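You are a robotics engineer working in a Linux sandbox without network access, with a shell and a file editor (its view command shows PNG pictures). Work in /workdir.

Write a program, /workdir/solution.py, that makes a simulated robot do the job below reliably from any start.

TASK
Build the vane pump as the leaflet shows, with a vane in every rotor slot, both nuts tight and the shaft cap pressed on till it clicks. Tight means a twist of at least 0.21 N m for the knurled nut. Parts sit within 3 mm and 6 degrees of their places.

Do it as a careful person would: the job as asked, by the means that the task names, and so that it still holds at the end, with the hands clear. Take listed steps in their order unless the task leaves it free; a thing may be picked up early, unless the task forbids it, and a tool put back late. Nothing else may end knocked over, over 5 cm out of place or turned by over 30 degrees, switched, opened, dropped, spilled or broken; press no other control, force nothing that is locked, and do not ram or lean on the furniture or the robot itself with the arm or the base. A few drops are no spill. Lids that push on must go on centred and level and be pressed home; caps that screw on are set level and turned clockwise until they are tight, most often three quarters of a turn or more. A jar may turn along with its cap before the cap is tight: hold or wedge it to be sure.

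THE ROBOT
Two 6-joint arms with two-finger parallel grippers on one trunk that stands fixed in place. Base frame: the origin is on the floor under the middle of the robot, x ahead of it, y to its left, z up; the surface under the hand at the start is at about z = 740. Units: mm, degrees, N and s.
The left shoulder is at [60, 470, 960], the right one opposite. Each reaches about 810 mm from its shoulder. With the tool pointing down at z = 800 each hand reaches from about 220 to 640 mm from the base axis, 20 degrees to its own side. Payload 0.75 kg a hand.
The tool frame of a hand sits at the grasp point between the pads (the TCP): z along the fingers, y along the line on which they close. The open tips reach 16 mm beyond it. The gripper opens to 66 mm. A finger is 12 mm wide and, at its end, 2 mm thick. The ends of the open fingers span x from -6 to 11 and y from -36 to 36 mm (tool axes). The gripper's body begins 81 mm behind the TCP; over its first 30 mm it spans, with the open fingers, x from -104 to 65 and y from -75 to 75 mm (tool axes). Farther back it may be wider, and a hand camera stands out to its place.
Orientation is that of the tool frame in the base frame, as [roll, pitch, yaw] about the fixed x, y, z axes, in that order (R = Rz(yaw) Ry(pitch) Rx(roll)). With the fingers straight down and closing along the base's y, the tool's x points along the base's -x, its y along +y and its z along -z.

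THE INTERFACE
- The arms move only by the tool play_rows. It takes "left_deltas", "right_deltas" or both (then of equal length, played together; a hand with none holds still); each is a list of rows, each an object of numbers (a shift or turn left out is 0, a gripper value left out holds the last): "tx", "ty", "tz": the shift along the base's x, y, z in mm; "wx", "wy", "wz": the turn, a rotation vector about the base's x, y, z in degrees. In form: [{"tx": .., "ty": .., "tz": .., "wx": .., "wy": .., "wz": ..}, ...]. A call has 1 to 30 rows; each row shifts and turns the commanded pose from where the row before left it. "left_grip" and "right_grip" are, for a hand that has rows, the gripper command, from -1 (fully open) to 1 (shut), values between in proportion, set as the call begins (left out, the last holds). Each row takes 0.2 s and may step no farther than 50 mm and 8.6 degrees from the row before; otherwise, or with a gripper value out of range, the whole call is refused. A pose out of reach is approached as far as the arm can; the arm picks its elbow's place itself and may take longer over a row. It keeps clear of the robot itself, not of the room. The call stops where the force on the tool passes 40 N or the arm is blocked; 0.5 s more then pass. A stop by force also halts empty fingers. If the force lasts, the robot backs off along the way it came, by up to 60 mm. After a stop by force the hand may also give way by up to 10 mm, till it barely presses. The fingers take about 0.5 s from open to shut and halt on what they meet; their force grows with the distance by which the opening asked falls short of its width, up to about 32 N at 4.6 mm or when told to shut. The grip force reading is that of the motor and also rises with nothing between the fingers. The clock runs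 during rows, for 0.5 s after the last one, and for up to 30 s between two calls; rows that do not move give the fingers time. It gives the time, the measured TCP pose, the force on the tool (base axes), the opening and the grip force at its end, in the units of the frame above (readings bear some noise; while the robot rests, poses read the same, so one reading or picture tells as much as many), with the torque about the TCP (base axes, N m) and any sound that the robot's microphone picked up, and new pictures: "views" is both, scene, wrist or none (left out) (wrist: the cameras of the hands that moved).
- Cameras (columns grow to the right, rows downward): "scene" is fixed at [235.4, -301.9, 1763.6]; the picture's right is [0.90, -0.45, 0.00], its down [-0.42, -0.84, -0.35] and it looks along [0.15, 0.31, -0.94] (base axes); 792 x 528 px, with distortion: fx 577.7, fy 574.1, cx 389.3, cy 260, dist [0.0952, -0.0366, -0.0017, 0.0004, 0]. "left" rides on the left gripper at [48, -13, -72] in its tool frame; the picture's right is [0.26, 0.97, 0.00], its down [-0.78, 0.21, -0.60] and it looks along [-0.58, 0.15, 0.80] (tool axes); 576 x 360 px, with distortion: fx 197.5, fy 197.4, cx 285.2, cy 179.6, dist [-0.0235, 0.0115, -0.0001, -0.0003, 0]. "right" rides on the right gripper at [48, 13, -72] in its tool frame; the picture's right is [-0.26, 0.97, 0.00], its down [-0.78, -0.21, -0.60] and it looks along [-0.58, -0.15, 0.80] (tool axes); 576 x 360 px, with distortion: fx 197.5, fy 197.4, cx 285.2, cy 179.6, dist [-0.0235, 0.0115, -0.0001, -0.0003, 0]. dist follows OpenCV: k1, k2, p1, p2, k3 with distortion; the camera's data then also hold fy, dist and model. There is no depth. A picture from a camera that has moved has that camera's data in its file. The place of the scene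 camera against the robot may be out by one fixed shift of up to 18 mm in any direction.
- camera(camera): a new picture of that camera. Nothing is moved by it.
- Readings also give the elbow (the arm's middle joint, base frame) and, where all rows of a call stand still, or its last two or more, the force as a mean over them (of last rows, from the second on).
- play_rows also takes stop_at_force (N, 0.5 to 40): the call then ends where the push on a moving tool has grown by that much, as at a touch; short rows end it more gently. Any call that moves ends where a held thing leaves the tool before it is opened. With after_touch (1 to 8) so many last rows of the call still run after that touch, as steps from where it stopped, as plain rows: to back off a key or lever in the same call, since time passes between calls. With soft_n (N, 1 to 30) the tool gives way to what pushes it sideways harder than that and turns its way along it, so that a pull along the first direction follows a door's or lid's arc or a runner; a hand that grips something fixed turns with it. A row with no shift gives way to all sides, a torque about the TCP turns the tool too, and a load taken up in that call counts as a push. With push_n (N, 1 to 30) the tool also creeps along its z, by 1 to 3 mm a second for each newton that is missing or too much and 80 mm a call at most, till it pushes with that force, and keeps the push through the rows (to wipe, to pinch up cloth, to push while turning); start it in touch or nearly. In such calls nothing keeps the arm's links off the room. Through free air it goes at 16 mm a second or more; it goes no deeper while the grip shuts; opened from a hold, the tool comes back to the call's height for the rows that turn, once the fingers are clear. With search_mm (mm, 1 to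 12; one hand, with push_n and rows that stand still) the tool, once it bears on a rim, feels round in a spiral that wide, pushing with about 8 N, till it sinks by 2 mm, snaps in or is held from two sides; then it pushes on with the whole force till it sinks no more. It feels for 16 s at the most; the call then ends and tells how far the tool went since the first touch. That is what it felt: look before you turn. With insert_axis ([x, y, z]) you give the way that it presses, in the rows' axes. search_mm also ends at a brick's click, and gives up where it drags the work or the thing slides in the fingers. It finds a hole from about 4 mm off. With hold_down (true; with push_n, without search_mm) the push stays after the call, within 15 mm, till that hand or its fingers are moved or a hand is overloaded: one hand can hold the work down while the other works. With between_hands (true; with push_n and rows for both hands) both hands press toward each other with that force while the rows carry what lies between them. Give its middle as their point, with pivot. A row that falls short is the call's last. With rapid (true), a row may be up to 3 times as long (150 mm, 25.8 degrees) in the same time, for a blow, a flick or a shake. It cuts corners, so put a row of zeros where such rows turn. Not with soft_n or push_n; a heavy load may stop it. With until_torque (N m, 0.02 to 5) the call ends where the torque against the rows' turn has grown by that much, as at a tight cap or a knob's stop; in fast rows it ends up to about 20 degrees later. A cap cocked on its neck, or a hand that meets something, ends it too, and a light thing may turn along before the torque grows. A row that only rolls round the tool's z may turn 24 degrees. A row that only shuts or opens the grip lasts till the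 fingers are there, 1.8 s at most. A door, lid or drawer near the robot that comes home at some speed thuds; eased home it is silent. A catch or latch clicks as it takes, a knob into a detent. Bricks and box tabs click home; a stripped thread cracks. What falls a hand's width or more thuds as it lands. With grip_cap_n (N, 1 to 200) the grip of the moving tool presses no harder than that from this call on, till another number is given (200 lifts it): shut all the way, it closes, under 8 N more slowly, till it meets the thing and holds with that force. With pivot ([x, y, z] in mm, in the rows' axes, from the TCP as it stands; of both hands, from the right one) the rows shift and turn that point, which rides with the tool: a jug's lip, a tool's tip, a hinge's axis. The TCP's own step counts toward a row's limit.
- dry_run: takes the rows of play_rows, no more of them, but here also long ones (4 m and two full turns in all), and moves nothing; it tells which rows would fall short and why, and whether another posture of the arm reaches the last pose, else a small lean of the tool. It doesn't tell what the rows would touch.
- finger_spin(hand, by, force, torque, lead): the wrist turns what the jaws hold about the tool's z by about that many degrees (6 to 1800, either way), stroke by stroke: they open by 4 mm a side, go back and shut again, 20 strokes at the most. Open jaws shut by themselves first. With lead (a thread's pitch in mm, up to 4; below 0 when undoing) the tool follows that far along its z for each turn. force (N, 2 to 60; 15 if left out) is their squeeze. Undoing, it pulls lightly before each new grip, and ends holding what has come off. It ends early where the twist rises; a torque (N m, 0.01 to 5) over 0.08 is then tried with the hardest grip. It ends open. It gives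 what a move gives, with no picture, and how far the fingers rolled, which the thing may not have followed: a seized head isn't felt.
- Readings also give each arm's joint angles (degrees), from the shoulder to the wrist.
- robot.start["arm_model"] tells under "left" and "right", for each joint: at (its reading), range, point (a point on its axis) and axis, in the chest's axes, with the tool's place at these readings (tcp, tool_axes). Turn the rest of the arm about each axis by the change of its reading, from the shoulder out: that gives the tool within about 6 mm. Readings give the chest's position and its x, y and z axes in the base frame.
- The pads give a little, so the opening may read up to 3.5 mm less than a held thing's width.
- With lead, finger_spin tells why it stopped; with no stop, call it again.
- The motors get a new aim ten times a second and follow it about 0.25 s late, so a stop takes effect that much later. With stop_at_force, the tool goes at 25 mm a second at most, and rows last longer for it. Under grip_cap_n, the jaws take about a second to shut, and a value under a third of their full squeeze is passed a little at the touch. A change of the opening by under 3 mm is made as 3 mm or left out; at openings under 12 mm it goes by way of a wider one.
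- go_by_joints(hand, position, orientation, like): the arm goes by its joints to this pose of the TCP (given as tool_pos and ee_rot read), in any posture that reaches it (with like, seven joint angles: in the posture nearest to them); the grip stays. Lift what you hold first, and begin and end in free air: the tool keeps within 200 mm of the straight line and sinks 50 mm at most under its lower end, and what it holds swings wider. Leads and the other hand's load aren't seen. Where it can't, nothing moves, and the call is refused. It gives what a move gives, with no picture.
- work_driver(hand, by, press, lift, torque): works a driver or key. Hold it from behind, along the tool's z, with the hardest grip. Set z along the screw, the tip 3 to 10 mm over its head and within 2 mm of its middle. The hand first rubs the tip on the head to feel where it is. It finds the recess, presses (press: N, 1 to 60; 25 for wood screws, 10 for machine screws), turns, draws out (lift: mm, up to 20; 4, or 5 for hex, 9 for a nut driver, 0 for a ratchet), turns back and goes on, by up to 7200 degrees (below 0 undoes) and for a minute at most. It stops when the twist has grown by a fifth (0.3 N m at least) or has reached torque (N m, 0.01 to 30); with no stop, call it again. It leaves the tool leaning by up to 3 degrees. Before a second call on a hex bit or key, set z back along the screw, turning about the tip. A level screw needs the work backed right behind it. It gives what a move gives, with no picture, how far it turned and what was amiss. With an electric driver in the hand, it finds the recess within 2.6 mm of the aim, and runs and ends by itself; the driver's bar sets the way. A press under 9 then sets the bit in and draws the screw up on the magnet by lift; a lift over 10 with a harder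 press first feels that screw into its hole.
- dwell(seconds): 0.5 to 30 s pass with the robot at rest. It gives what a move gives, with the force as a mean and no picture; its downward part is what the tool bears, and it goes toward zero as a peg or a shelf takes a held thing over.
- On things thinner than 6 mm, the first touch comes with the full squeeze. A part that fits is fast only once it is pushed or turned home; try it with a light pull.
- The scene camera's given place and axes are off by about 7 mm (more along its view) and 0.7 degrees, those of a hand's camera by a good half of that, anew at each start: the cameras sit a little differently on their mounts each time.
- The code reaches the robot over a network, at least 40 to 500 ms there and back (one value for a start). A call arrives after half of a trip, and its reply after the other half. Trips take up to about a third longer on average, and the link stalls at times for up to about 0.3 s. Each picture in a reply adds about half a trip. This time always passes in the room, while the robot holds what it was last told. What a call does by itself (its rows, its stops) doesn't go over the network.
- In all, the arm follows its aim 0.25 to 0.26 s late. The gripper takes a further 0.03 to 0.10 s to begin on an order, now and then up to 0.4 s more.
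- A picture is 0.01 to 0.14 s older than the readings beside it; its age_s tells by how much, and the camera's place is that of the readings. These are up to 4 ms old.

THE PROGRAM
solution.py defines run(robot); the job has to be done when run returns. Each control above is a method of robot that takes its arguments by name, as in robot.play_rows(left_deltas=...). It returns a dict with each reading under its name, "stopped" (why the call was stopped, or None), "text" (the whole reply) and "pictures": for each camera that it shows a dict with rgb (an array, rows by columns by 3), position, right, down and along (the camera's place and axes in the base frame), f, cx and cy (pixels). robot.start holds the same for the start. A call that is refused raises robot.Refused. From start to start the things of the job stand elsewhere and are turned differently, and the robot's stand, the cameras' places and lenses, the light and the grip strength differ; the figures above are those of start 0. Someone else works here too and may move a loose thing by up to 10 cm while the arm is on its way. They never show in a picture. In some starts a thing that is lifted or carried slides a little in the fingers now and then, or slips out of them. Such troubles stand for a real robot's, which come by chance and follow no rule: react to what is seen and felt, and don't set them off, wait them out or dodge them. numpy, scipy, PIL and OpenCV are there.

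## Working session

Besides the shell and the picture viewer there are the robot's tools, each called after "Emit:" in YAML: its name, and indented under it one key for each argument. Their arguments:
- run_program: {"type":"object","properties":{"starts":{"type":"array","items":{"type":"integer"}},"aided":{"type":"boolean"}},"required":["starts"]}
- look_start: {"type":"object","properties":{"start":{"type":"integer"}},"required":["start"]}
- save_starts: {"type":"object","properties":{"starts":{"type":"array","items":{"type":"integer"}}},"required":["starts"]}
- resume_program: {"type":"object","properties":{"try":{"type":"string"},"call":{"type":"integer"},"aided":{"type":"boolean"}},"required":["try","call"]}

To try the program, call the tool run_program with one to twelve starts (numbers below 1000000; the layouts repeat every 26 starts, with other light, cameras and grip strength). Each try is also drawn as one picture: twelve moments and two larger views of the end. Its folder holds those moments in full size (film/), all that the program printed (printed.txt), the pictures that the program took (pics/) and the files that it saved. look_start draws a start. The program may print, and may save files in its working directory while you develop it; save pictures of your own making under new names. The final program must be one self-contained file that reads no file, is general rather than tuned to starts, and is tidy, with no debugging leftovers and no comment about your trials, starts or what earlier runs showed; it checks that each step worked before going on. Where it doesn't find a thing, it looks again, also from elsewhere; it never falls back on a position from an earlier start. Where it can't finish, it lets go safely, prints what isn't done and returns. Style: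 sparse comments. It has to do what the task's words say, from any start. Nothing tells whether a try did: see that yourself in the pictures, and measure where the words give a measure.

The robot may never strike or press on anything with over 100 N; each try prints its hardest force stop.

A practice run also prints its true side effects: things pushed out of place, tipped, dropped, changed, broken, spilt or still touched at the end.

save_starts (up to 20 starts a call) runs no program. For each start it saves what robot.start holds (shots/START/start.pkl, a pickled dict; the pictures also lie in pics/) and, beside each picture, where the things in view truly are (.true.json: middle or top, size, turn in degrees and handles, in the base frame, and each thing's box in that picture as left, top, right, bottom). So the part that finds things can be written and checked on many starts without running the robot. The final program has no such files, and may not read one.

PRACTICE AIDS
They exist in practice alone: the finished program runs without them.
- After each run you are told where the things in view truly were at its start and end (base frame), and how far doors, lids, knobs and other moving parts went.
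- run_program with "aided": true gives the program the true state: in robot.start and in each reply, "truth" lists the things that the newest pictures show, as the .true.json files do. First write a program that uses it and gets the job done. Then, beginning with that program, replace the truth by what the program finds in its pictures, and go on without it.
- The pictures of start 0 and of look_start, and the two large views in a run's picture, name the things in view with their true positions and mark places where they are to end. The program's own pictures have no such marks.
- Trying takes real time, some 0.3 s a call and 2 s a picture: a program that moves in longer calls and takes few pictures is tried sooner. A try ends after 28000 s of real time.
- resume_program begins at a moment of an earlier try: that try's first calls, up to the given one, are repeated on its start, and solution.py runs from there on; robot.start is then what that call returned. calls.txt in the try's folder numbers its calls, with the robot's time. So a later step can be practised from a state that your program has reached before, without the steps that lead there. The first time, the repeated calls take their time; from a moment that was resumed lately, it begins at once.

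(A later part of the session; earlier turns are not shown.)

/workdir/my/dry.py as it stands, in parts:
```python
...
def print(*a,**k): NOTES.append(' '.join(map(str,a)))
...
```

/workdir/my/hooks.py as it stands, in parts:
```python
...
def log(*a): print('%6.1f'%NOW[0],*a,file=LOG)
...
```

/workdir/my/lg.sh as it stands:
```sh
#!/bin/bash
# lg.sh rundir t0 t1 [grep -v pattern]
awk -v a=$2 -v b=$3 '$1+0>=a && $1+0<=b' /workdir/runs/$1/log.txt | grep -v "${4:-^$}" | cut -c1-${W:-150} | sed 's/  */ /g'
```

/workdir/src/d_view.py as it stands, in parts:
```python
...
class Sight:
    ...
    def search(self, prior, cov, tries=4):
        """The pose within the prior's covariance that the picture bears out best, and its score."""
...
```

```bash
cd /workdir; cat > /tmp/w/rel.py <<'E'
import re,glob,sys,numpy as np
H=[]
for f in sorted(sum([glob.glob(f'runs/{r}_*/log.txt') for r in sys.argv[1:]],[])):
    offs=[];kind=None
    for l in open(f):
        m=re.search(r'look \d+ .* (\w+):([\d.]+)/(\d+) held',l)
        if m: kind=m[1]
        m=re.search(r' off \[(.*?)\]',l)
        if m: offs.append(float(m[1].split()[2]))
        if ' seated ' in l:
            if kind=='vane' and offs: H.append((offs[-1],offs[-3:],f.split('/')[1],l.split()[0],l.split('TRUE')[-1].strip()))
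            offs=[]
print(len(H),np.histogram([h[0] for h in H],np.arange(9,22))[0])
for h in H:
    if h[0]>18.5: print(h)
E
python /tmp/w/rel.py 046 039 038 037 044; grep -h "vane" runs/03[789]_*/log.txt runs/04[46]_*/log.txt | grep PRINT | grep -v FOUND | cut -c8- | sort | uniq -c
```

```text
193 [19 15 11  9 19 14 23 25 35 16  1  0]
(18.8, [21.6, 19.0, 18.8], '046_start223', '1361.7', '[482 16 821] yaw 83 tilt 0')
(19.8, [20.4, 19.8], '046_start232', '617.6', '[497 1 834] yaw 31 tilt 89')
      5 PRINT fitting vane 1: no hand can take the vane to its place
      1 PRINT fitting vane 1: the left hand cannot reach where it has to go
      1 PRINT fitting vane 1: the left hand was held up on its way
      1 PRINT fitting vane 1: the right hand finds no clear way
      1 PRINT fitting vane 1: the vane is not on its seat
      1 PRINT fitting vane 1: the vane is not where it was
```

```bash
cd /workdir; W=170 my/lg.sh 046_start226 1790 1960 ' mv ' | grep -v "^ *[0-9.]* grip" | sed 's/body:[0-9./]* //; s/ l\[[^]]*\]//; s/ r\[[^]]*\]//' | grep "off\|probes\|PRINT\|direct" | cut -c1-60 | paste - - -; W=170 my/lg.sh 046_start226 1790 1825 ; echo; W=170 my/lg.sh 046_start225 1640 1768 | grep "off\|probes\|PRINT\|direct" | cut -c1-60 | paste - - -
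```

```text
1793.6 off [1.1 5.8 1.8 0.4 -0.6 0.2]	1797.5 off [2 6.4 1.5 -0.8 0.6 -0.1]	1814.6 off [1.5 5.9 5.3 1 -0.8 0]
1818.6 off [2.4 4 1.8 0.3 -0.6 -0.4]	1822.5 off [3.1 4.3 1.6 -0.6 -0.6 -0.4]	1840.2 off [0 5.7 3.4 0.4 -0.2 -0.2]
1844.0 off [0.5 5.2 2.1 0.1 -0.2 0.1]	1847.9 off [1.7 5 0.8 -0.2 -0.5 -0.3]	1851.5 off [1.4 5.6 0.9 0.3 -0.3 -0.4]
1869.1 off [0.9 4.6 1.9 0.3 -0.4 -0.2]	1873.0 off [2 5 0.8 0.1 -0.4 -0.6]	1890.4 off [0.7 3.8 0.9 0.2 -0.4 -0.2]
1893.8 off [1.9 4.6 0.9 0.4 -0.6 -0.3]	1911.1 off [-0.2 3.9 0.8 0 -0.2 -0.2]	1914.5 off [2.4 4.7 0.9 0.4 -1.1 -0.2]
1931.8 off [0 4.6 0.8 0.3 -0.3 -0.1]	1935.2 off [0.8 4.9 0.8 -0.2 -0.2 -0.3]	1953.3 off [0.1 4.5 0.9 0.3 -0.5 0]
1956.9 off [2.7 5.5 0.8 2.6 -2.2 -0.5]	1956.9 PRINT tightening nut 2: the nut does not go in	
1792.7 mv r 7 c [464 -12 889] miss [-0.9 5.8 3.4] 0.8 Fz 2
1793.6 look 307 r[-0.2 -0.1 -0.1] l[0 0 0] body:0.58/56 nut:0.75/121 held [10.9 -0.2 26.3] t0.5 inB [-40.9 -13.9 60.8 110.2]
1793.6 off [1.1 5.8 1.8 0.4 -0.6 0.2]
1796.5 mv r 7 c [464 -12 887] miss [-0.5 6.9 4.2] 1.2 Fz 3
1797.5 look 308 r[0 0 0.2] l[-0.1 -0.1 0] body:0.57/56 nut:0.76/112 held [11.5 -0.1 26] t1.3 inB [-41.6 -13.3 60.5 109.9]
1797.5 off [2 6.4 1.5 -0.8 0.6 -0.1]
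1799.6 mv r 3 c [464 -13 897] miss [-0.8 5.3 -0.1] 0.5 Fz -2
1800.6 look 309 r[0.2 0.1 0.2] l[0 0.2 0] body:0.50/58 nut:0.80/114 held [11.5 -0.1 25.8] t0.8 inB [-40.3 -13.2 66.1 110.1]
1802.0 mv r 1 [464 -13 896] miss [-1.4 4.3 2] 0.7 Fz -3
1803.0 mv r 1 [464 -13 896] miss [-1.3 4.3 2.3] 0.6 Fz -2
1804.0 look 310 r[0 0.1 -0.4] l[0 -0.2 0] body:0.52/60 nut:0.66/116 held [12.7 0.1 26.3] t1.0 inB [-38.9 -14.4 65.7 109.9]
1805.4 mv r 1 [465 -12 897] miss [-1.7 3.8 1.1] 0.5 Fz -2
1806.4 mv r 1 [465 -12 897] miss [-1.7 3.8 1.3] 0.5 Fz -3
1807.4 look 311 r[-0.1 0 0.2] l[0 0 0] body:0.48/57 nut:0.67/116 held [12.8 0.1 26.4] t1.0 inB [-38.8 -14.5 66.2 109.7]
1808.8 mv r 1 [465 -12 897] miss [-1.8 3.4 2.2] 0.4 Fz -2
1810.0 mv r 1 [465 -12 897] miss [-0.6 4.8 3.5] 0.8 Fz -1
1811.0 look 312 r[0 0 -0.4] l[0 -0.1 0] body:0.56/57 nut:0.68/116 held [12.8 0.1 26.4] t0.6 inB [-39.7 -12.9 67.9 109.8]
1813.6 mv r 7 c [464 -12 894] miss [-0.8 5.3 1.2] 0.6 Fz 2
1814.6 look 313 r[-0.2 -0.1 0.2] l[0 0 0] body:0.53/54 nut:0.70/116 held [11.6 0 25.8] t1.0 inB [-41.1 -13.6 64.3 110]
1814.6 off [1.5 5.9 5.3 1 -0.8 0]
1817.6 mv r 7 c [464 -13 890] miss [0.5 3.9 1.4] 0.7 Fz 4
1818.6 look 314 r[0.1 0.4 0.1] l[-0.1 0.2 0] body:0.63/49 nut:0.70/115 held [11.6 0 25.9] t0.5 inB [-39.5 -12.1 60.8 109.6]
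1818.6 off [2.4 4 1.8 0.3 -0.6 -0.4]
1821.5 mv r 7 c [464 -13 887] miss [1.3 5 4.8] 1.1 Fz 6
1822.5 look 315 r[-0.4 0 -0.1] l[0 -0.1 0.1] body:0.60/46 nut:0.77/112 held [11.9 -0.2 25.8] t1.0 inB [-40.1 -11.5 60.6 109.6]
1822.5 off [3.1 4.3 1.6 -0.6 -0.6 -0.4]
1824.5 mv r 3 c [464 -13 897] miss [0 4.8 0.3] 0.5 Fz -3

1646.2 off [-4.1 2.4 1 0.2 -0.2 0]	1649.6 off [-3.7 3.5 1 0.7 -0.1 -0.2]	1665.7 off [-3.5 1.9 0.9 0.3 -0.3 0.1]
1668.9 off [-3.2 2.8 1 0.5 0 0]	1685.5 off [-3.8 0.7 0.9 0 0.1 -0.1]	1688.9 off [-3.1 3.8 1 0.8 -0.2 0.1]
1705.2 off [-3.7 1.9 0.9 0.2 -0.3 0]	1708.3 off [-3.4 3.2 0.9 0.8 -0.5 -0.1]	1725.2 off [-4.4 1.9 1 0.6 -0.3 0.4]
1728.6 off [-3.3 2.5 1 0.8 -0.3 0.3]	1744.6 off [-3.5 3.1 1 0.6 0 -0.2]	1747.8 off [-3.2 4.2 1 0.9 -0.1 -0.1]
1763.7 off [-4.6 1.8 2.1 0.1 0 0.1]	1767.1 off [-2.4 3.6 1 1 -0.3 -0.1]	1767.1 PRINT tightening nut 2: the nut does not go in
```

```bash
cd /workdir; export OMP_NUM_THREADS=1; W=170 my/lg.sh 046_start226 1712 1793 | sed 's/body:[0-9./]* //' | tail -32;  W=170 my/lg.sh 046_start225 1590 1647 | sed 's/body:[0-9./]* //' | tail -22; rm -f my/a.png; N=$(grep -m1 "^1645.*look\|^1646.*look" runs/046_start225/log.txt | awk '{print $3}'); echo $N; python - <<E
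import cv2,numpy as np
f=['runs/046_start226/ov/307r.jpg','runs/046_start226/ov/307l.jpg']+['runs/046_start225/ov/%03d%s.jpg'%($N,h) for h in 'rl']
ims=[cv2.resize(cv2.imread(x),None,fx=.6,fy=.6) for x in f]
cv2.imwrite('my/a.png',np.vstack([np.hstack(ims[:2]),np.hstack(ims[2:])]))
E
```

```text
1752.1 mv r 3 [465 -11 898] miss [0.7 4.1 2.7] 1.0 Fz 0
1753.0 look 296 r[0.6 0 -0.8] l[0.1 0.1 0.1] nut:0.77/118 held [9.7 0 27.1] t1.6 inB [-40 -11.1 68 109.8]
1754.9 mv r 2 [464 -12 896] miss [-0.7 4.7 -1] 0.6 Fz -1
1756.0 mv r 1 [465 -12 896] miss [-0.7 4.6 0.6] 0.9 Fz -5
1757.0 look 297 r[0.1 0 -0.2] l[0 0.1 0.2] nut:0.69/118 held [9.9 -0.2 27] t1.1 inB [-39.6 -13.3 65.6 110]
1758.8 mv r 1 [465 -12 896] miss [-2.1 3.6 0.7] 0.5 Fz -3
1759.7 mv r 1 [465 -12 896] miss [-1.8 3.2 1.1] 0.3 Fz -4
1760.7 look 298 r[0 0.1 -0.1] l[0 -0.1 0.3] nut:0.68/119 held [9.6 -0.3 27] t0.7 inB [-38.6 -14.4 65.5 110.1]
1762.4 mv r 1 [464 -12 896] miss [0.6 0.8 -0.4] 0.4 Fz -1
1763.3 mv r 1 [464 -12 895] miss [0.8 0.6 0.3] 0.4 Fz -4
1764.3 look 299 r[0.1 0 0] l[-0.1 0.1 0] nut:0.73/118 held [9.7 -0.3 26.8] t1.7 inB [-35.6 -12 64.4 109.6]
1767.2 mv r 7 c [465 -12 891] miss [-2 5.1 1.3] 0.5 Fz 3
1768.2 look 300 r[-0.3 0.1 -0.1] l[0 0.1 0.1] nut:0.68/119 held [9.8 0 27.2] t1.2 inB [-40.5 -15.3 60.6 109.9]
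1768.2 off [-0.3 5.9 1.6 0.9 0.9 -0.1]
1771.2 mv r 7 c [464 -12 888] miss [-0.5 6.7 3.8] 1.2 Fz 4
1772.1 look 301 r[0.1 0.1 0.1] l[0 0.2 0] nut:0.75/118 held [10.9 -0.2 26.3] t3.0 inB [-40.7 -13.2 60.6 110.2]
1772.1 off [1.7 5.4 1.6 -2.7 0.3 0.2]
1774.3 mv r 3 c [464 -12 897] miss [0.2 4.2 0.1] 0.6 Fz -3
1775.2 look 302 r[-0.3 0.1 0] l[0 -0.1 0.1] nut:0.77/120 held [10.7 -0.2 26.4] t0.5 inB [-39.9 -13 65.9 110]
1777.1 mv r 1 [464 -12 895] miss [1.2 1.1 0.9] 0.5 Fz -3
1778.0 mv r 1 [464 -12 895] miss [1.2 1.1 0.9] 0.6 Fz -3
1779.0 look 303 r[0 0.2 0] l[0.1 0.1 0.2] nut:0.71/120 held [10.9 0.1 26.3] t1.0 inB [-36.2 -11.9 65.2 109.3]
1780.5 mv r 1 [464 -12 896] miss [1 1 0.8] 0.5 Fz -4
1781.5 mv r 1 [464 -12 896] miss [1.1 1.1 0.9] 0.5 Fz -2
1782.5 look 304 r[0 0 -0.2] l[0 0 0] nut:0.73/118 held [10.9 0.1 26.2] t1.3 inB [-36.2 -11.7 66.1 109.4]
1784.2 mv r 1 [464 -12 896] miss [-0.1 3.4 2.8] 0.7 Fz -2
1785.2 mv r 1 [464 -12 896] miss [-0.2 3.5 3] 0.6 Fz -1
1786.1 look 305 r[0.2 0 0.1] l[0 0 0.1] nut:0.74/120 held [10.8 0 26.4] t0.2 inB [-38.8 -12.7 67.6 109.8]
1788.8 mv r 7 c [464 -12 893] miss [-0.5 3.9 0.3] 0.5 Fz 1
1789.8 look 306 r[0 0.1 0] l[0 0.2 0] nut:0.74/120 held [10.9 -0.2 26.3] t1.0 inB [-39 -13 62.3 110.3]
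1789.8 off [1.3 3.7 3.3 -0.3 -0.9 0.3]
1792.7 mv r 7 c [464 -12 889] miss [-0.9 5.8 3.4] 0.8 Fz 2
1621.7 mv r 1 [509 32 896] miss [-1.6 3.1 -0.4] 0.6 Fz -1
1622.6 look 289 r[-0.1 -0.1 -0.3] l[-0.1 0.1 -0.1] nut:0.70/123 held [16.8 0.4 23.2] t0.7 inB [-38 -14.5 63.5 60.1]
1624.2 mv r 1 [509 32 896] miss [-1.9 3 1.6] 0.5 Fz -4
1625.5 mv r 1 [509 32 896] miss [-4.1 1.5 -3.4] 0.5 Fz -2
1626.4 look 290 r[0.1 0 0.1] l[-0.1 0 0] nut:0.66/123 held [16.8 0.4 23.2] t1.1 inB [-36.4 -17.2 60.9 60]
1629.1 mv r 7 c [509 32 887] miss [-2.7 4.6 3.9] 0.6 Fz 9
1629.9 look 291 r[0 -0.3 0.3] l[-0.1 -0.1 0.2] nut:0.71/122 held [17 0.4 23] t0.5 inB [-39.3 -15.6 60 60.1]
1629.9 off [-4.4 2.5 1 0 -0.1 0.1]
1631.8 mv r 3 c [509 32 896] miss [-3.8 2.9 -4.2] 0.4 Fz -5
1632.7 look 292 r[0 0.3 -0.4] l[0 0.1 0] nut:0.70/123 held [16.9 0.3 23.2] t0.7 inB [-38.1 -16.7 60.6 60.1]
1634.2 mv r 1 [509 32 895] miss [-3.3 3.8 0.8] 0.5 Fz -5
1635.4 mv r 1 [509 32 896] miss [-5.3 2.3 -4] 0.6 Fz -3
1636.2 look 293 r[0.2 -0.2 -0.1] l[0.1 0.1 0] nut:0.71/124 held [16.8 0.3 23.2] t1.4 inB [-36.7 -18.1 60.1 60.1]
1637.7 mv r 1 [509 32 896] miss [-3.3 3.8 0.8] 0.6 Fz -4
1638.8 mv r 1 [509 32 896] miss [-4.4 3.4 -0.4] 0.6 Fz -3
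1639.7 look 294 r[0.1 0.1 -0.1] l[0 0 -0.1] nut:0.71/123 held [16.9 0.3 23.1] t1.0 inB [-38.3 -17.3 63.8 60.2]
1641.0 mv r 1 [509 32 896] miss [-3.2 3.8 0.2] 0.4 Fz -3
1641.8 mv r 1 [509 32 895] miss [-3.2 3.6 -0.2] 0.4 Fz -2
1642.7 look 295 r[-0.2 -0.1 -0.1] l[0 0 0.1] nut:0.69/123 held [16.9 0.3 23.2] t0.8 inB [-38.4 -16.3 63.6 60]
1645.4 mv r 7 c [509 32 890] miss [-2.5 4.2 1.5] 0.4 Fz 4
1646.2 look 296 r[0 -0.1 0.4] l[0 0 0] nut:0.70/122 held [16.9 0.3 23.1] t0.3 inB [-39.1 -15.4 60 60]
1646.2 off [-4.1 2.4 1 0.2 -0.2 0]
296
```

View /workdir/my/a.png

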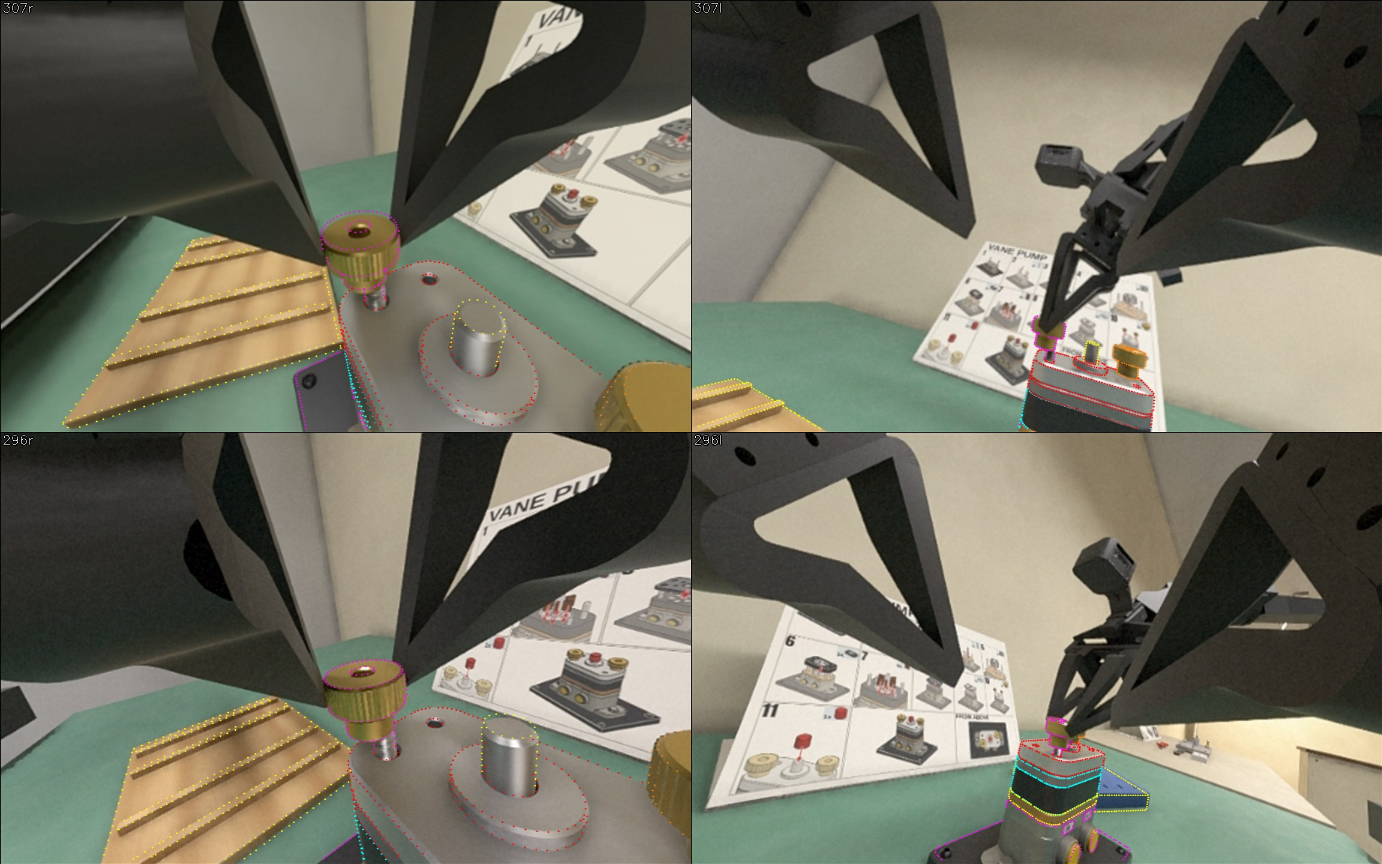

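```bash
cd /workdir && wc src/* && cat src/j_hands.py
```

```text
   119    380   2563 src/a_geom.py
   126    878   5645 src/b_shape.py
   228   1564  11468 src/c_parts.py
   209   1471  10594 src/d_view.py
    79    554   3371 src/e_kin.py
   379   2249  17918 src/f_world.py
   218   1430  11118 src/g_arm.py
   203   1360  10084 src/h_plan.py
   341   2124  18586 src/i_cell.py
   542   3335  29144 src/j_hands.py
   281   1637  14234 src/k_build.py
  2725  16982 134725 total
# ---------------------------------------------------------------- picking and fitting

Plan = collections.namedtuple('Plan', 'cost arm hold grip seat', defaults=(np.inf, None, None, None, None))
EASY = 1.3
HOVER = 28.0
PROBES = (0, 2, -2, 3.5, -3.5, 0, 1, -1)


@dataclasses.dataclass(eq=False)
class Seat:
    """Where a thing belongs, on a parent or on the table.

    entries are the heights above it at which the thing meets something; it is let go at the height end.
    It comes down from the side that drift points to. ways are its choices of price, lean and end."""
    parent: Thing
    M: np.ndarray
    entries: tuple = (0,)
    end: float = 0.0
    drift: tuple = (0, 0, 0)
    lean: tuple = (0, 0, 0)
    ways: tuple = ()

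    def pose(self, height=0.0):
        shift = UP * height + np.multiply(self.drift, max(height - self.entries[0] - 4, 0))
        return (self.parent.pose() if self.parent else np.eye(4)) @ moved(self.M, np.r_[shift, self.lean])

    def turned(self, M):
        return dataclasses.replace(self, M=self.M @ M)

    def choices(self):
        return [(price, dataclasses.replace(self, lean=lean, end=end)) for price, lean, end in self.ways] or [(0, self)]

    def offset(self, thing):
        """How a thing lies against the seat: shift and turn in the axes of a level seat."""
        M = inv(self.parent.pose()) @ thing.pose() if self.parent else thing.pose()
        return local_delta(self.M, moved(M, -np.r_[0, 0, 0, self.lean]))

    def holds(self, thing, height=2.8):
        """Whether a thing is in line with the seat and at most a height above it."""
        off = self.offset(thing)
        return thing.known and norm(off[:2]) < 3.5 and -4 < off[2] < height


def approach_way(pose):
    """The direction nearest to straight up that keeps a thing midway between the fingers."""
    way = UP - pose[:3, 1] * pose[2, 1]
    return way / norm(way)


def pairing(pick, place, hold):
    """Cost of each grip at the pick, with the best like side for it at the place."""
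    barred = np.where((TILTS < hold.tilts[0]) | (TILTS > hold.tilts[1]), np.inf, 0)
    return pick + place.min(-3, keepdims=True) + np.maximum(10 - TILTS, 0) / 60 + barred + hold.price


class Fitter(Cell):
    def __init__(self, robot):
        super().__init__(robot)
        self.seats, self.begun, self.shunned = {}, {}, collections.Counter()

    def pick_costs(self, arm, thing, pose, hold, more=Body()):
        """Costs by skew, like side, azimuth and tilt; more is something else that is in the way."""
        grips, room = grip_poses(thing.kind, hold), self.room(thing) + more
        return np.array([price + pose_costs(arm.name, pose @ skew @ grips, 45 * UP, thing.kind.weight, room,
                                            hold.wide, hold.width)
                         for price, skew in skews(thing.kind, hold)])

    def place_costs(self, arm, kind, seat, hold, room):
        """Costs by the seat's choice, like side, azimuth and tilt."""
        return np.array([price + pose_costs(arm.name, way.pose(way.end) @ grip_poses(kind, hold),
                                            (way.pose(way.entries[0] + HOVER) - way.pose(way.end))[:3, 3], kind.weight,
                                            room, hold.width - 1, hold.loose) for price, way in seat.choices()])

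    def places(self, thing, seat):
        """The costs of putting a thing on a seat, by arm and hold."""
        room = self.room(thing)
        return {(arm, hold): self.place_costs(arm, thing.kind, seat, hold, room) + self.shunned[thing, arm, hold]
                for arm in self.arms.values() for hold in thing.kind.holds
                if (not hold.spare if seat.parent else hold.suits(thing.pose()))}

    def plan(self, thing, seat, places=None, pose=None, former=Plan()):
        """How a thing is best taken from pose to its seat, which is turned to suit the grip."""
        kind, best, pose = thing.kind, Plan(), thing.pose() if pose is None else pose
        for (arm, hold), place in (places or self.places(thing, seat)).items():
            if place.min() + hold.price >= best.cost + 0.3 or not hold.suits(pose):
                continue
            cost = pairing(self.pick_costs(arm, thing, pose, hold), place.min(0), hold)
            grips = grip_poses(kind, hold)
            askew = np.array([skew @ grips for _, skew in skews(kind, hold)])
            if former.arm is arm:
                cost -= 0.3 * (np.abs(askew - former.grip).max((-2, -1)) < 1e-6)
            i = np.unravel_index(cost.argmin(), cost.shape)
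            if cost[i] < best.cost:
                way, side = np.unravel_index(place[..., i[2], i[3]].argmin(), place.shape[:2])
                turned = seat.choices()[way][1].turned(grips[side, i[2], i[3]] @ inv(grips[i[1:]]))
                best = Plan(cost[i], arm, hold, askew[i], turned)
        return best

    def free_spots(self, thing, rest, period):
        """Poses for a thing in a rest on free parts of the table, and how cramped each is."""
        points = np.array(grid(range(280, 601, 40), range(-400, 401, 40), [TABLE]), float)
        reach = xf(rest, thing.kind.shape.skin)[:, 0].max()
        gaps = np.min([s.distance(points + UP * 8) for s in self.room(thing).solids], 0) - reach
        yaws = range(0, period or 1, 20)
        return (np.array([flat(*p, yaw) @ rest for p in points[gaps > 22] for yaw in yaws]),
                np.repeat(crowding(gaps[gaps > 22], 22, 110), len(yaws)))

    def layover(self, thing, rest, seat, places):
        """The cost of changing the grip at a free spot of the table, and that spot."""
        kind = thing.kind
        spots, cramped = self.free_spots(thing, rest, kind.period if tilt_of(rest) < 45 else 360)
        legs = np.full((2, len(spots)), np.inf)
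        for arm, hold in itertools.product(self.arms.values(), kind.holds):
            first, second = hold.suits(thing.pose()), (arm, hold) in places and hold.suits(rest)
            clear = above_ground(kind, hold, rest)
            if clear.any() and (first or second):
                there = np.full((len(spots), *clear.shape), np.inf, np.float32)
                grips = grip_poses(kind, hold)[clear]
                there[:, clear] = pose_costs(arm.name, spots[:, None] @ grips, 45 * UP, kind.weight)
                if first:
                    pick = self.pick_costs(arm, thing, thing.pose(), hold).min(0)
                    legs[0] = np.minimum(legs[0], pairing(pick, there, hold).min((1, 2, 3)))
                if second:
                    legs[1] = np.minimum(legs[1], pairing(there, places[arm, hold].min(0), hold).min((1, 2, 3)))
        hoped, best = legs.sum(0), (np.inf, None)
        for i in np.argsort(hoped + 0.7 * cramped + norm(spots[:, :3, 3] - thing.middle(), axis=1) / 2000)[:90:3]:
            if hoped[i] < best[0] - 0.25:
                spot = Seat(None, spots[i])
                cost = self.plan(thing, spot).cost + self.plan(thing, seat, places, spots[i]).cost
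                best = min(best, (cost, spot), key=lambda b: b[0])
        return best

    def over(self, thing, grip, height):
        pose = thing.pose() @ grip
        return shifted(pose, approach_way(pose) * height)

    def confirm(self, arm, thing):
        self.look([arm], thing)
        if thing.score < 0.38:
            thing.unsettle(1.5, 0, 0, 2)
            arm.hand.loosen()
            thing.size = 0.0
            if not self.world.observe(self.views[arm], arm.hand.camera, [thing], 0.48):
                raise Trouble(f'the {thing.kind.name} is not where it was')

    def reach_round(self, arm, thing, grip, clear):
        """Lowers the open fingers round a thing, starting over whenever one of them lands on it."""
        for _ in range(3):
            self.confirm(arm, thing)
            arm.line(self.over(thing, grip, clear - 3), 3)
            arm.trim(self.over(thing, grip, clear - 3), across=1.2, height=3)
            arm.line(self.over(thing, grip, 1.5), 5, free=False)
            self.look([arm], thing)
            arm.trim(self.over(thing, grip, 0.5), across=1.3, tries=2, free=False)
            if (arm.pose() - self.over(thing, grip, 0))[2, 3] < 3.5:
                return True
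            arm.line(self.over(thing, grip, clear + 3), 4, free=False)
            thing.unsettle(1.5, 0, 0, 1.5)
        return False

    def grasp(self, thing, seat, places=None):
        """Takes hold of a thing for its seat: the arm, and the seat turned to suit the grip."""
        kind, plan, root, places = thing.kind, Plan(), thing.root(), places or self.places(thing, seat)
        for _ in range(4):
            former, plan = plan, self.plan(thing, seat, places, former=plan)
            _, arm, hold, grip, turned = plan
            if not arm:
                raise Trouble(f'no hand can take the {kind.name} to its place')
            clear = kind.depth(hold) + 6
            back = self.over(thing, grip, clear + 10) @ flat(8, 0, -35)
            if former.arm is arm and norm(delta(arm.pose(), back)) < 25:
                break
            self.travel(arm, back)
            if root is not self.base:
                root.unsettle(2.1, *np.multiply(LEANS.get(root.kind, (0, 0)), 0.7), 1)
            self.confirm(arm, thing)
            if not self.identify(arm, thing):
                raise Trouble(f'the {kind.name} is not the plate that lies there')
        self.make_room(arm, [self.over(thing, grip, h) for h in (0, 40)])
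        arm.line(self.over(thing, grip, clear), 10, wait=1, **arm.fingers(hold.wide))
        arrived = self.reach_round(arm, thing, grip, clear)
        if arrived and hold.height < 1:
            arm.line(self.over(thing, grip, -2), 2, free=False)
        if arrived:
            arm.grip(0, 4)
        if not arrived or not arm.spans(hold.width):
            arm.grip(hold.wide)
            self.shunned.update({(thing, arm, h): 0.5 for h in (kind.holds if not arrived else [hold])})
            raise Trouble(f'the fingers missed the {kind.name}')
        arm.take_up(thing, hold)
        self.look([arm])
        return arm, turned

    def pick(self, thing, seat, places=None):
        arm, seat = self.grasp(thing, seat, places)
        self.begun.pop(thing, None)
        arm.line(raised(arm.pose(), 40), 8)
        self.see_load([arm])
        return arm, seat

    def see_load(self, eyes, *focus, jolt=1.0):
        """Looks, and checks that the first of the hands still has its load."""
        arm = eyes[0]
        if not arm.spans(arm.hold.width):
            raise Trouble(f'the {arm.load.kind.name} has slipped from the fingers')
        self.look(eyes, *focus, jolt=jolt)

    def topple(self, plate):
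        """Pushes a plate that stands on its long edge over onto its foot, and finds it again."""
        push = -45 * plate.pose()[:3, 2] * (1, 1, 0)
        starts = flat(*(plate.middle() - 0.6 * push)[:2], TABLE) @ pinches(SWEEP, 46).reshape(-1, 4, 4)
        costs = {arm: pose_costs(arm.name, starts, 35 * UP, 0, self.room(), 0, 0)
                 + pose_costs(arm.name, frame(push) @ starts, 35 * UP, 0, self.room(plate), 0, 0)
                 for arm in self.arms.values()}
        arm = min(costs, key=lambda a: costs[a].min())
        if costs[arm].min() == np.inf:
            raise Trouble(f'no hand can lay the {plate.kind.name} flat')
        start = starts[costs[arm].argmin()]
        self.travel(arm, raised(start, 35))
        arm.grip(0, 4)
        for shift in (0 * push, push, push + 35 * UP):
            arm.line(shifted(start, shift), 5, free=False)
        arm.grip(OPEN)
        plate.put(None, shifted(plate.pose(), push), np.zeros(6))
        self.locate(plate)

    def lay_handy(self, thing, seat, places, anyway=False):
        """Moves a thing to a free spot of the table if one grip will not take it to its seat."""
        kind, slender = thing.kind, thing.kind in SLENDER
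        if not thing.known or (self.plan(thing, seat, places).cost > EASY and thing.root() is thing
                               and not self.borne_out(thing)):
            self.locate(thing)
        if kind in PLATES and abs(thing.pose()[2, 1]) > 0.8:
            self.topple(thing)
        for relaid in range(2):
            cost = np.inf if anyway else self.plan(thing, seat, places).cost
            detour, spot = (np.inf, None) if slender or cost <= EASY else self.layover(thing, UPRIGHT, seat, places)
            log('direct %.1f detour %.1f' % (cost, detour))
            if relaid or tilt_of(thing.pose()) < 45 or min(cost, detour) < 7:
                break
            upright = {(arm, hold): np.where(above_ground(kind, hold, UPRIGHT), 0, np.inf)[None]
                       for arm in self.arms.values() for hold in kind.holds}
            price, side = self.layover(thing, kind.rests[1], seat, places if slender else upright)
            log('relay %.1f' % price)
            if not side or price > min(cost, detour) + 3:
                break
            self.set_down(*self.pick(thing, side))
        if detour + (1.0 if kind is VANE else 0.6) < cost:
            self.set_down(*self.pick(thing, spot))

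    def fetch(self, thing, seat):
        places = self.places(thing, seat)
        self.lay_handy(thing, seat, places)
        return self.pick(thing, seat, places)

    def watch(self, worker, target, poses):
        """Brings the other hand's camera to where it sees target from another side than the worker's does."""
        arm = self.other(worker)
        views = np.r_[arm.pose()[None], viewpoints(arm.name, target, (135, 175, 230), (12, 25, 40, 55))]
        eyes = views[:, :3, 3] + views[:, :3, :3] @ CAMERA[arm.name][:3, 3]
        rays = (eyes - target) / norm(eyes - target, axis=1)[:, None]
        own = xf(poses[0], CAMERA[worker.name][:3, 3]) - target
        q = inverse(arm.name, views)
        cost = (strain(q) + 1.5 * (rays[:, :2] @ own[:2] / norm(own[:2])) ** 2 + norm(eyes - target, axis=1) / 150
                + 0.8 * (rays[:, 2] - 0.45) ** 2 + np.nan_to_num(np.abs(q - arm.hand.joints())).max(1) / 500)
        C = xf(inv(arm.hand.camera.pose()), target)
        cost[0] += -0.25 if abs(C[0]) < 0.7 * C[2] and -0.6 * C[2] < C[1] < 0.15 * C[2] else np.inf
        busy = sum((arm_body(worker, pose) for pose in poses), self.room())
        screens = hand_body(worker.hand.opening, None, poses[0], 1.5).solids + self.room().solids
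        fingers, lens = hand_body(arm.hand.opening, grow=3).solids[:4], CAMERA[arm.name][:3, 3]
        r = min(worker.load.kind.high[0], 20) if worker.load else 10
        marks = target + np.array(grid((-r, r), (-r, r), (3, 10, 18)))
        order = np.argsort(cost)[:min((cost < np.inf).sum(), 260)]
        if len(order):
            cost[order] += 2 * crowding(hand_body(arm.hand.opening).clearance(views[order], busy), 8, 25)
        for i in order:
            cost[i] += 3 * (hidden(screens, eyes[i], marks) | hidden(fingers, lens, xf(inv(views[i]), marks))).mean()
        for i in sorted(order, key=lambda i: cost[i])[:4]:
            if cost[i] < np.inf and (i == 0 or self.go(arm, views[i])):
                return [worker, arm]
        self.make_room(worker, poses)
        return [worker]

    def above(self, arm, seat, height):
        """Tool pose that has the load at a height above its seat."""
        return seat.pose(height) @ inv(arm.load.M)

    def aim_at(self, seat, height, eyes):
        arm = eyes[0]
        for _ in range(3):
            off = seat.offset(arm.load)
            if norm(off[:2]) < 0.7 and norm(off[3:]) < 0.43 * arm.load.kind.slant and abs(off[2] - height) < 2:
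                break
            arm.trim(self.above(arm, seat, height), arm.load.M[:3, 3], 0.7, 2, 2)
            self.see_load(eyes, seat.parent)

    def line_up(self, arm, seat, later=()):
        """Brings the load to above where it enters, and returns its hand and the one that watches."""
        entry = seat.entries[0]
        self.travel(arm, self.above(arm, seat, entry + HOVER))
        self.see_load([arm], seat.parent)
        poses = [self.above(arm, seat, h) for h in (entry + 3, seat.end, entry + 40)]
        eyes = self.watch(arm, seat.pose(entry)[:3, 3], poses + list(later))
        self.begun[arm.load] = seat
        self.see_load(eyes, seat.parent)
        for height, step in ((11, 8), (4, 3)):
            arm.line(self.above(arm, seat, entry + height), step)
            self.see_load(eyes, seat.parent)
        self.aim_at(seat, entry + 3, eyes)
        return eyes

    def probes(self, thing, seat):
        """The seat, shifted to and fro along the line on which the thing's place over it is least sure."""
        M, A = self.world.relative(seat.parent, thing)
        J = M[:2, :3] @ A[:3]
        spreads, ways = np.linalg.eigh(J @ self.world.P @ J.T)
        way = np.r_[ways[:, 1], 0] * np.clip(2 * np.sqrt(spreads[1]), 0.6, 1)
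        log('   probes %.2f' % np.sqrt(spreads[1]), S(way))
        return (dataclasses.replace(seat, M=shifted(seat.M, way * shift)) for shift in PROBES)

    def lower(self, seat, eyes):
        """Works the load down to where it is let go, backing off wherever it catches."""
        arm, stalls, tries, slack, probes = eyes[0], 0, 0, 0.0, None
        thing = arm.load
        off = seat.offset(thing)
        while off[2] > seat.end + 1:
            height = off[2]
            ahead = max([e for e in seat.entries if e < height + 4], default=-np.inf)
            step = 4.5 if height < ahead + 4 else min(max(height - ahead - 2, 4.5), 14)
            start, goal = (self.above(arm, seat, h - slack) for h in (height, max(height - step, seat.end - 2)))
            twist = 0.6 * stalls * bool(thing.kind.period)
            arm.sway(start, goal, thing.M[:3, 3], 0.8 + 0.5 * stalls, twist, step / 6.5)
            if seat.parent is self.rotor:
                self.rotor.doubt((0.05, 0.05, 0, 0, 0, 1))
            self.see_load(eyes, seat.parent, jolt=3)
            off = seat.offset(thing)
            log('   off', S(off))
            stalls, slack = (stalls + 1, min(slack + 2.5, 7.5)) if height - off[2] < 1.2 else (0, slack / 2)
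            perched = norm(off[:2]) > 1.2 and any(abs(off[2] - e) < 2 for e in seat.entries)
            askew = norm(off[3:5]) > thing.kind.slant
            if off[2] < seat.end + (2.8 if stalls else 1) and not perched and (seat.end > 0 or not askew):
                break
            if stalls > (0 if perched else 2) or askew:
                stalls, tries, slack = 0, tries + 1, slack / 3
                if tries > len(PROBES):
                    raise Trouble(f'the {thing.kind.name} does not go in')
                if thing.kind in SMALL and off[2] > seat.entries[0] - 2.5 and not perched:
                    probes = probes or self.probes(thing, seat)
                    seat = next(probes)
                back = min(off[2] + 5 + 4 * askew * (tries - 1), max(off[2], seat.entries[0]) + 5)
                arm.line(self.above(arm, seat, back), 3, free=False)
                self.see_load(eyes, seat.parent, jolt=3)
                self.aim_at(seat, back - 1, eyes)
                off = seat.offset(thing)

    def release(self, arm, opening):
        arm.drop()
        arm.relax()
        arm.grip(opening)

    def flush(self, vane, eyes):
        """Whether a steep view has a vane's colour in its slot and none round about; None without such a view."""
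        marks = grid((-3, 0, 3), [0], [0]) + grid((-3, 1, 5), (-5.5, 5.5), [0]) + grid((-9, 11.5), [0], [0])
        points = xf(vane.pose() @ flat(z=22.4), marks)
        for arm in eyes:
            view, camera = self.views[arm], arm.hand.camera
            C, ray = xf(inv(camera.pose()), points), camera.pose()[:3, 3] - points[1]
            shown = view.shows(C) & ~hidden(self.world.solids_but(camera, VANE, RING, ROTOR), np.zeros(3), C)
            if ray[2] > 0.5 * norm(ray) and norm(ray) < 200 and shown[:3].sum() > 1 and shown[3:].sum() > 4:
                brown = view.sample(view.likeness('brown'), C) > 0.8
                log('   flush', arm.name, shown * 1, brown * 1)
                return brown[:3][shown[:3]].mean() > 0.6 and (brown & shown)[3:].sum() < 2
        return None

    def on_seat(self, thing, seat, eyes):
        """Whether the latest pictures, or more of them, have a thing on its seat."""
        if seat.parent is not self.rotor:
            return thing.score > 0.35 and seat.holds(thing) and norm(seat.offset(thing)[3:5]) < 2.5
        for arms in itertools.chain([eyes], ([arm] for arm in self.looks_round(seat.pose(22)[:3, 3], 125, self.base))):
            thing.M = seat.M
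            if self.flush(thing, arms):
                return True
        return False

    def let_go(self, seat, eyes):
        """Leaves the load on its seat, and checks that it is there."""
        arm = eyes[0]
        thing, hold, seat = arm.load, arm.hold, dataclasses.replace(seat, lean=(0, 0, 0))
        left = inv(seat.parent.pose()) @ thing.pose()
        self.release(arm, hold.loose)
        thing.put(seat.parent, seat.M, (0.3, 0.3, 1.5, 0.7, 0.7, 1.5 * thing.oriented()))
        try:
            arm.line(raised(arm.pose(), thing.kind.depth(hold) + 25), 8)
            self.look(eyes, thing)
            log('   seated', S(seat.offset(thing)), '%.2f' % thing.score, true_of(thing.kind.name, thing.middle()))
            if not self.on_seat(thing, seat, eyes):
                raise Trouble(f'the {thing.kind.name} is not on its seat')
        except Trouble:
            thing.put(seat.parent, left, IN_PLACE)
            raise
        self.fix(thing, seat)

    def fix(self, thing, seat):
        self.begun.pop(thing, None)
        thing.put(seat.parent, seat.M @ flat(yaw=seat.offset(thing)[5]), [0.2] * 5 + [0.7 * thing.oriented()])

    def put_in(self, arm, seat):
        eyes = self.line_up(arm, seat)
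        self.lower(seat, eyes)
        self.let_go(seat, eyes)

    def set_down(self, arm, spot):
        thing, hold = arm.load, arm.hold
        self.make_room(arm, [self.above(arm, spot, 0)])
        self.travel(arm, self.above(arm, spot, 35))
        self.see_load([arm])
        for height in (8, 3, -2, -4):
            arm.line(self.above(arm, spot, height), 4, free=height > 5)
            if height < 0 and (thing.middle() - xf(spot.pose(height + 3), thing.kind.middle))[2] > 0:
                break
        thing.put(None, thing.kind.level(thing.pose(), TABLE), np.zeros(6))
        thing.unsettle(3, *FIRM, 3)
        thing.fell = True
        self.release(arm, hold.wide)
        arm.line(raised(arm.pose(), thing.kind.depth(hold) + 35), 8)
        self.confirm(arm, thing)

    def threaded(self, thing):
        """Whether a thing has entered its seat so far that it stays there when it is let go."""
        return thing in self.begun and self.begun[thing].holds(thing, self.begun[thing].entries[0] - 4)

    def fit(self, thing, seat):
        """Takes a thing to its seat; a plate that has stuck on its way down is worked on from there."""
        if thing.root() is self.base and thing not in self.begun and norm((thing.pose() - seat.pose())[:3, 3]) < 3:
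            return
        if seat.entries[0] < 32 or not self.threaded(thing):
            return self.put_in(*self.fetch(thing, seat))
        seat = self.begun[thing]
        arm, _ = self.grasp(thing, seat)
        eyes = self.watch(arm, thing.middle(), [arm.pose(), self.above(arm, seat, seat.end), raised(arm.pose(), 40)])
        self.lower(seat, eyes)
        self.let_go(seat, eyes)

    def holes(self, thing):
        """The free places in the tray and in the pump body that take a thing."""
        holes = [Seat(self.tray, M, (26 - M[2, 3],), 3) for kind, M in TRAY_PLACES if kind is thing.kind]
        holes += [seat for part, seat in self.seats.items() if part is thing or part.kind is thing.kind is PIN]
        return [hole for hole in holes if not any(hole.holds(t) for t in self.world.known() if t is not thing)]

    def put_away(self, arm):
        """Leaves the load wherever that is easiest: a slender one in a hole, others on the table."""
        thing, hold, room, slender = arm.load, arm.hold, self.room(), arm.load.kind in SLENDER
        self.shunned[thing, arm, hold] += 0.7
        self.begun.pop(thing, None)
        spots, cramped = self.free_spots(thing, hold.rest, 360)
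        spots[:, 2, 3] -= min(hand_body(hold.wide).clearance(spots[:1] @ inv(thing.M), Body())[0], 0)
        poses = spots @ inv(thing.M)
        easy = np.argsort(pose_costs(arm.name, poses, 45 * UP, arm.weight) + cramped)[:200]
        costs = cramped[easy] + pose_costs(arm.name, poses[easy], 45 * UP, arm.weight, room, hold.width, hold.wide)
        choices = [(costs[i] + 5 * slender, Seat(None, spots[easy[i]])) for i in np.argsort(costs)[:12:4]]
        for hole in self.holes(thing) * slender:
            seats = [hole.turned(flat(yaw=yaw)) for yaw in range(0, 360, thing.kind.period or 10)]
            poses = np.array([self.above(arm, seat, seat.end) for seat in seats])
            costs = pose_costs(arm.name, poses, 60 * UP, arm.weight, room, hold.width, hold.loose)
            choices.append((costs.min() + 2 * (hole.parent is self.base), seats[costs.argmin()]))
        for cost, seat in sorted(choices, key=lambda c: c[0]):
            if cost < np.inf and self.go(arm, self.above(arm, seat, seat.entries[0] + 35)):
                return (self.put_in if seat.parent else self.set_down)(arm, seat)
        self.go_home(self.other(arm))
        raise Trouble(f'there is nowhere to leave the {thing.kind.name}')

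    def free_hand(self, arm):
        """Takes a hand out of the work and leaves what it still holds in a safe place."""
        thing = arm.load
        if thing and not arm.spans(arm.hold.width):
            thing.put(None, thing.pose(), np.zeros(6))
            thing.known, thing.fell = False, True
            arm.drop()
        elif thing and self.threaded(thing):
            parent = self.begun[thing].parent
            thing.put(parent, inv(parent.pose()) @ thing.pose(), IN_PLACE)
            self.release(arm, arm.hold.loose)
        if not arm.load and arm.asked < arm.hand.opening:
            self.release(arm, arm.hand.opening + 8)
        foot = min(thing.pose()[2, 3], arm.pose()[2, 3] - 20) if arm.load else arm.pose()[2, 3] - 16
        rise = min(BODY_TOP + 85 - foot, 85)
        clear = raised(arm.pose(), rise)
        if rise > 0 and norm((clear - self.base.pose())[:2, 3]) < 70 and arm.straight(clear) is not None:
            arm.line(clear, 5, free=False)
        if arm.load:
            self.put_away(arm)
        elif arm.hand.opening < 10:
            arm.grip(30)

    def found_in(self, thing, seat):
        """Looks whether a thing that was last over a seat has come down on it, or has stuck on its way there."""
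        seat, last = dataclasses.replace(seat, lean=(0, 0, 0), drift=(0, 0, 0)), thing.pose()
        off, sigma = seat.offset(thing), np.array([1, 1, 1.5, 3, 3, 2 * bool(thing.kind.period)])
        heights = np.arange(0, np.clip(off[2], 0, seat.entries[0] + 3) + 2, 4)
        near = norm(off[:2]) < (12 if thing.kind in (PIN, VANE) else 45)
        guesses = [(seat.parent, raised(seat.M, height), sigma * (1 if height else 0.4)) for height in heights]
        scores, thing.known = np.zeros((0, len(heights))), False
        for arm in self.looks_round(seat.pose(thing.kind.height)[:3, 3], 130, seat.parent) if near else ():
            scores = np.vstack([scores, 0 * heights])
            for k, guess in enumerate(guesses):
                thing.put(*guess)
                scores[-1, k] = (self.world.match(self.views[arm], arm.hand.camera, [thing]) or (None, 0.4))[1]
            log('   in', S(scores[-1], 2))
            thing.put(*guesses[0])
            if seat.parent is self.rotor and self.flush(thing, [arm]):
                self.fix(thing, seat)
                return True
            thing.known = False
        scores = scores.min(0, initial=min(len(scores), 1)) + 0.03 * (heights == 0)
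        if scores.max() > 0.45:
            thing.put(*guesses[scores.argmax()])
            self.look([arm], thing)
            if seat.holds(thing) and self.on_seat(thing, seat, [arm]):
                self.fix(thing, seat)
                return True
            if seat.parent is not self.rotor or not seat.holds(thing):
                return True
        thing.put(None, last, np.zeros(6))
        thing.known, thing.fell = False, True
        return False

    def recover(self, thing):
        """Frees the hands after trouble with a thing, and finds out where it is."""
        for arm in self.arms.values():
            self.free_hand(arm)
        if thing in self.begun:
            if self.found_in(thing, self.begun[thing]):
                return
            del self.begun[thing]
        elif thing.known and thing.root() is self.base and (thing.kind is not NUT or self.borne_out(thing)):
            return
        if thing.known or not any(self.found_in(thing, hole) for hole in self.holes(thing)):
            self.locate(thing)
        if not thing.parent and thing in self.seats and self.seats[thing].holds(thing):
            self.fix(thing, self.seats[thing])
```

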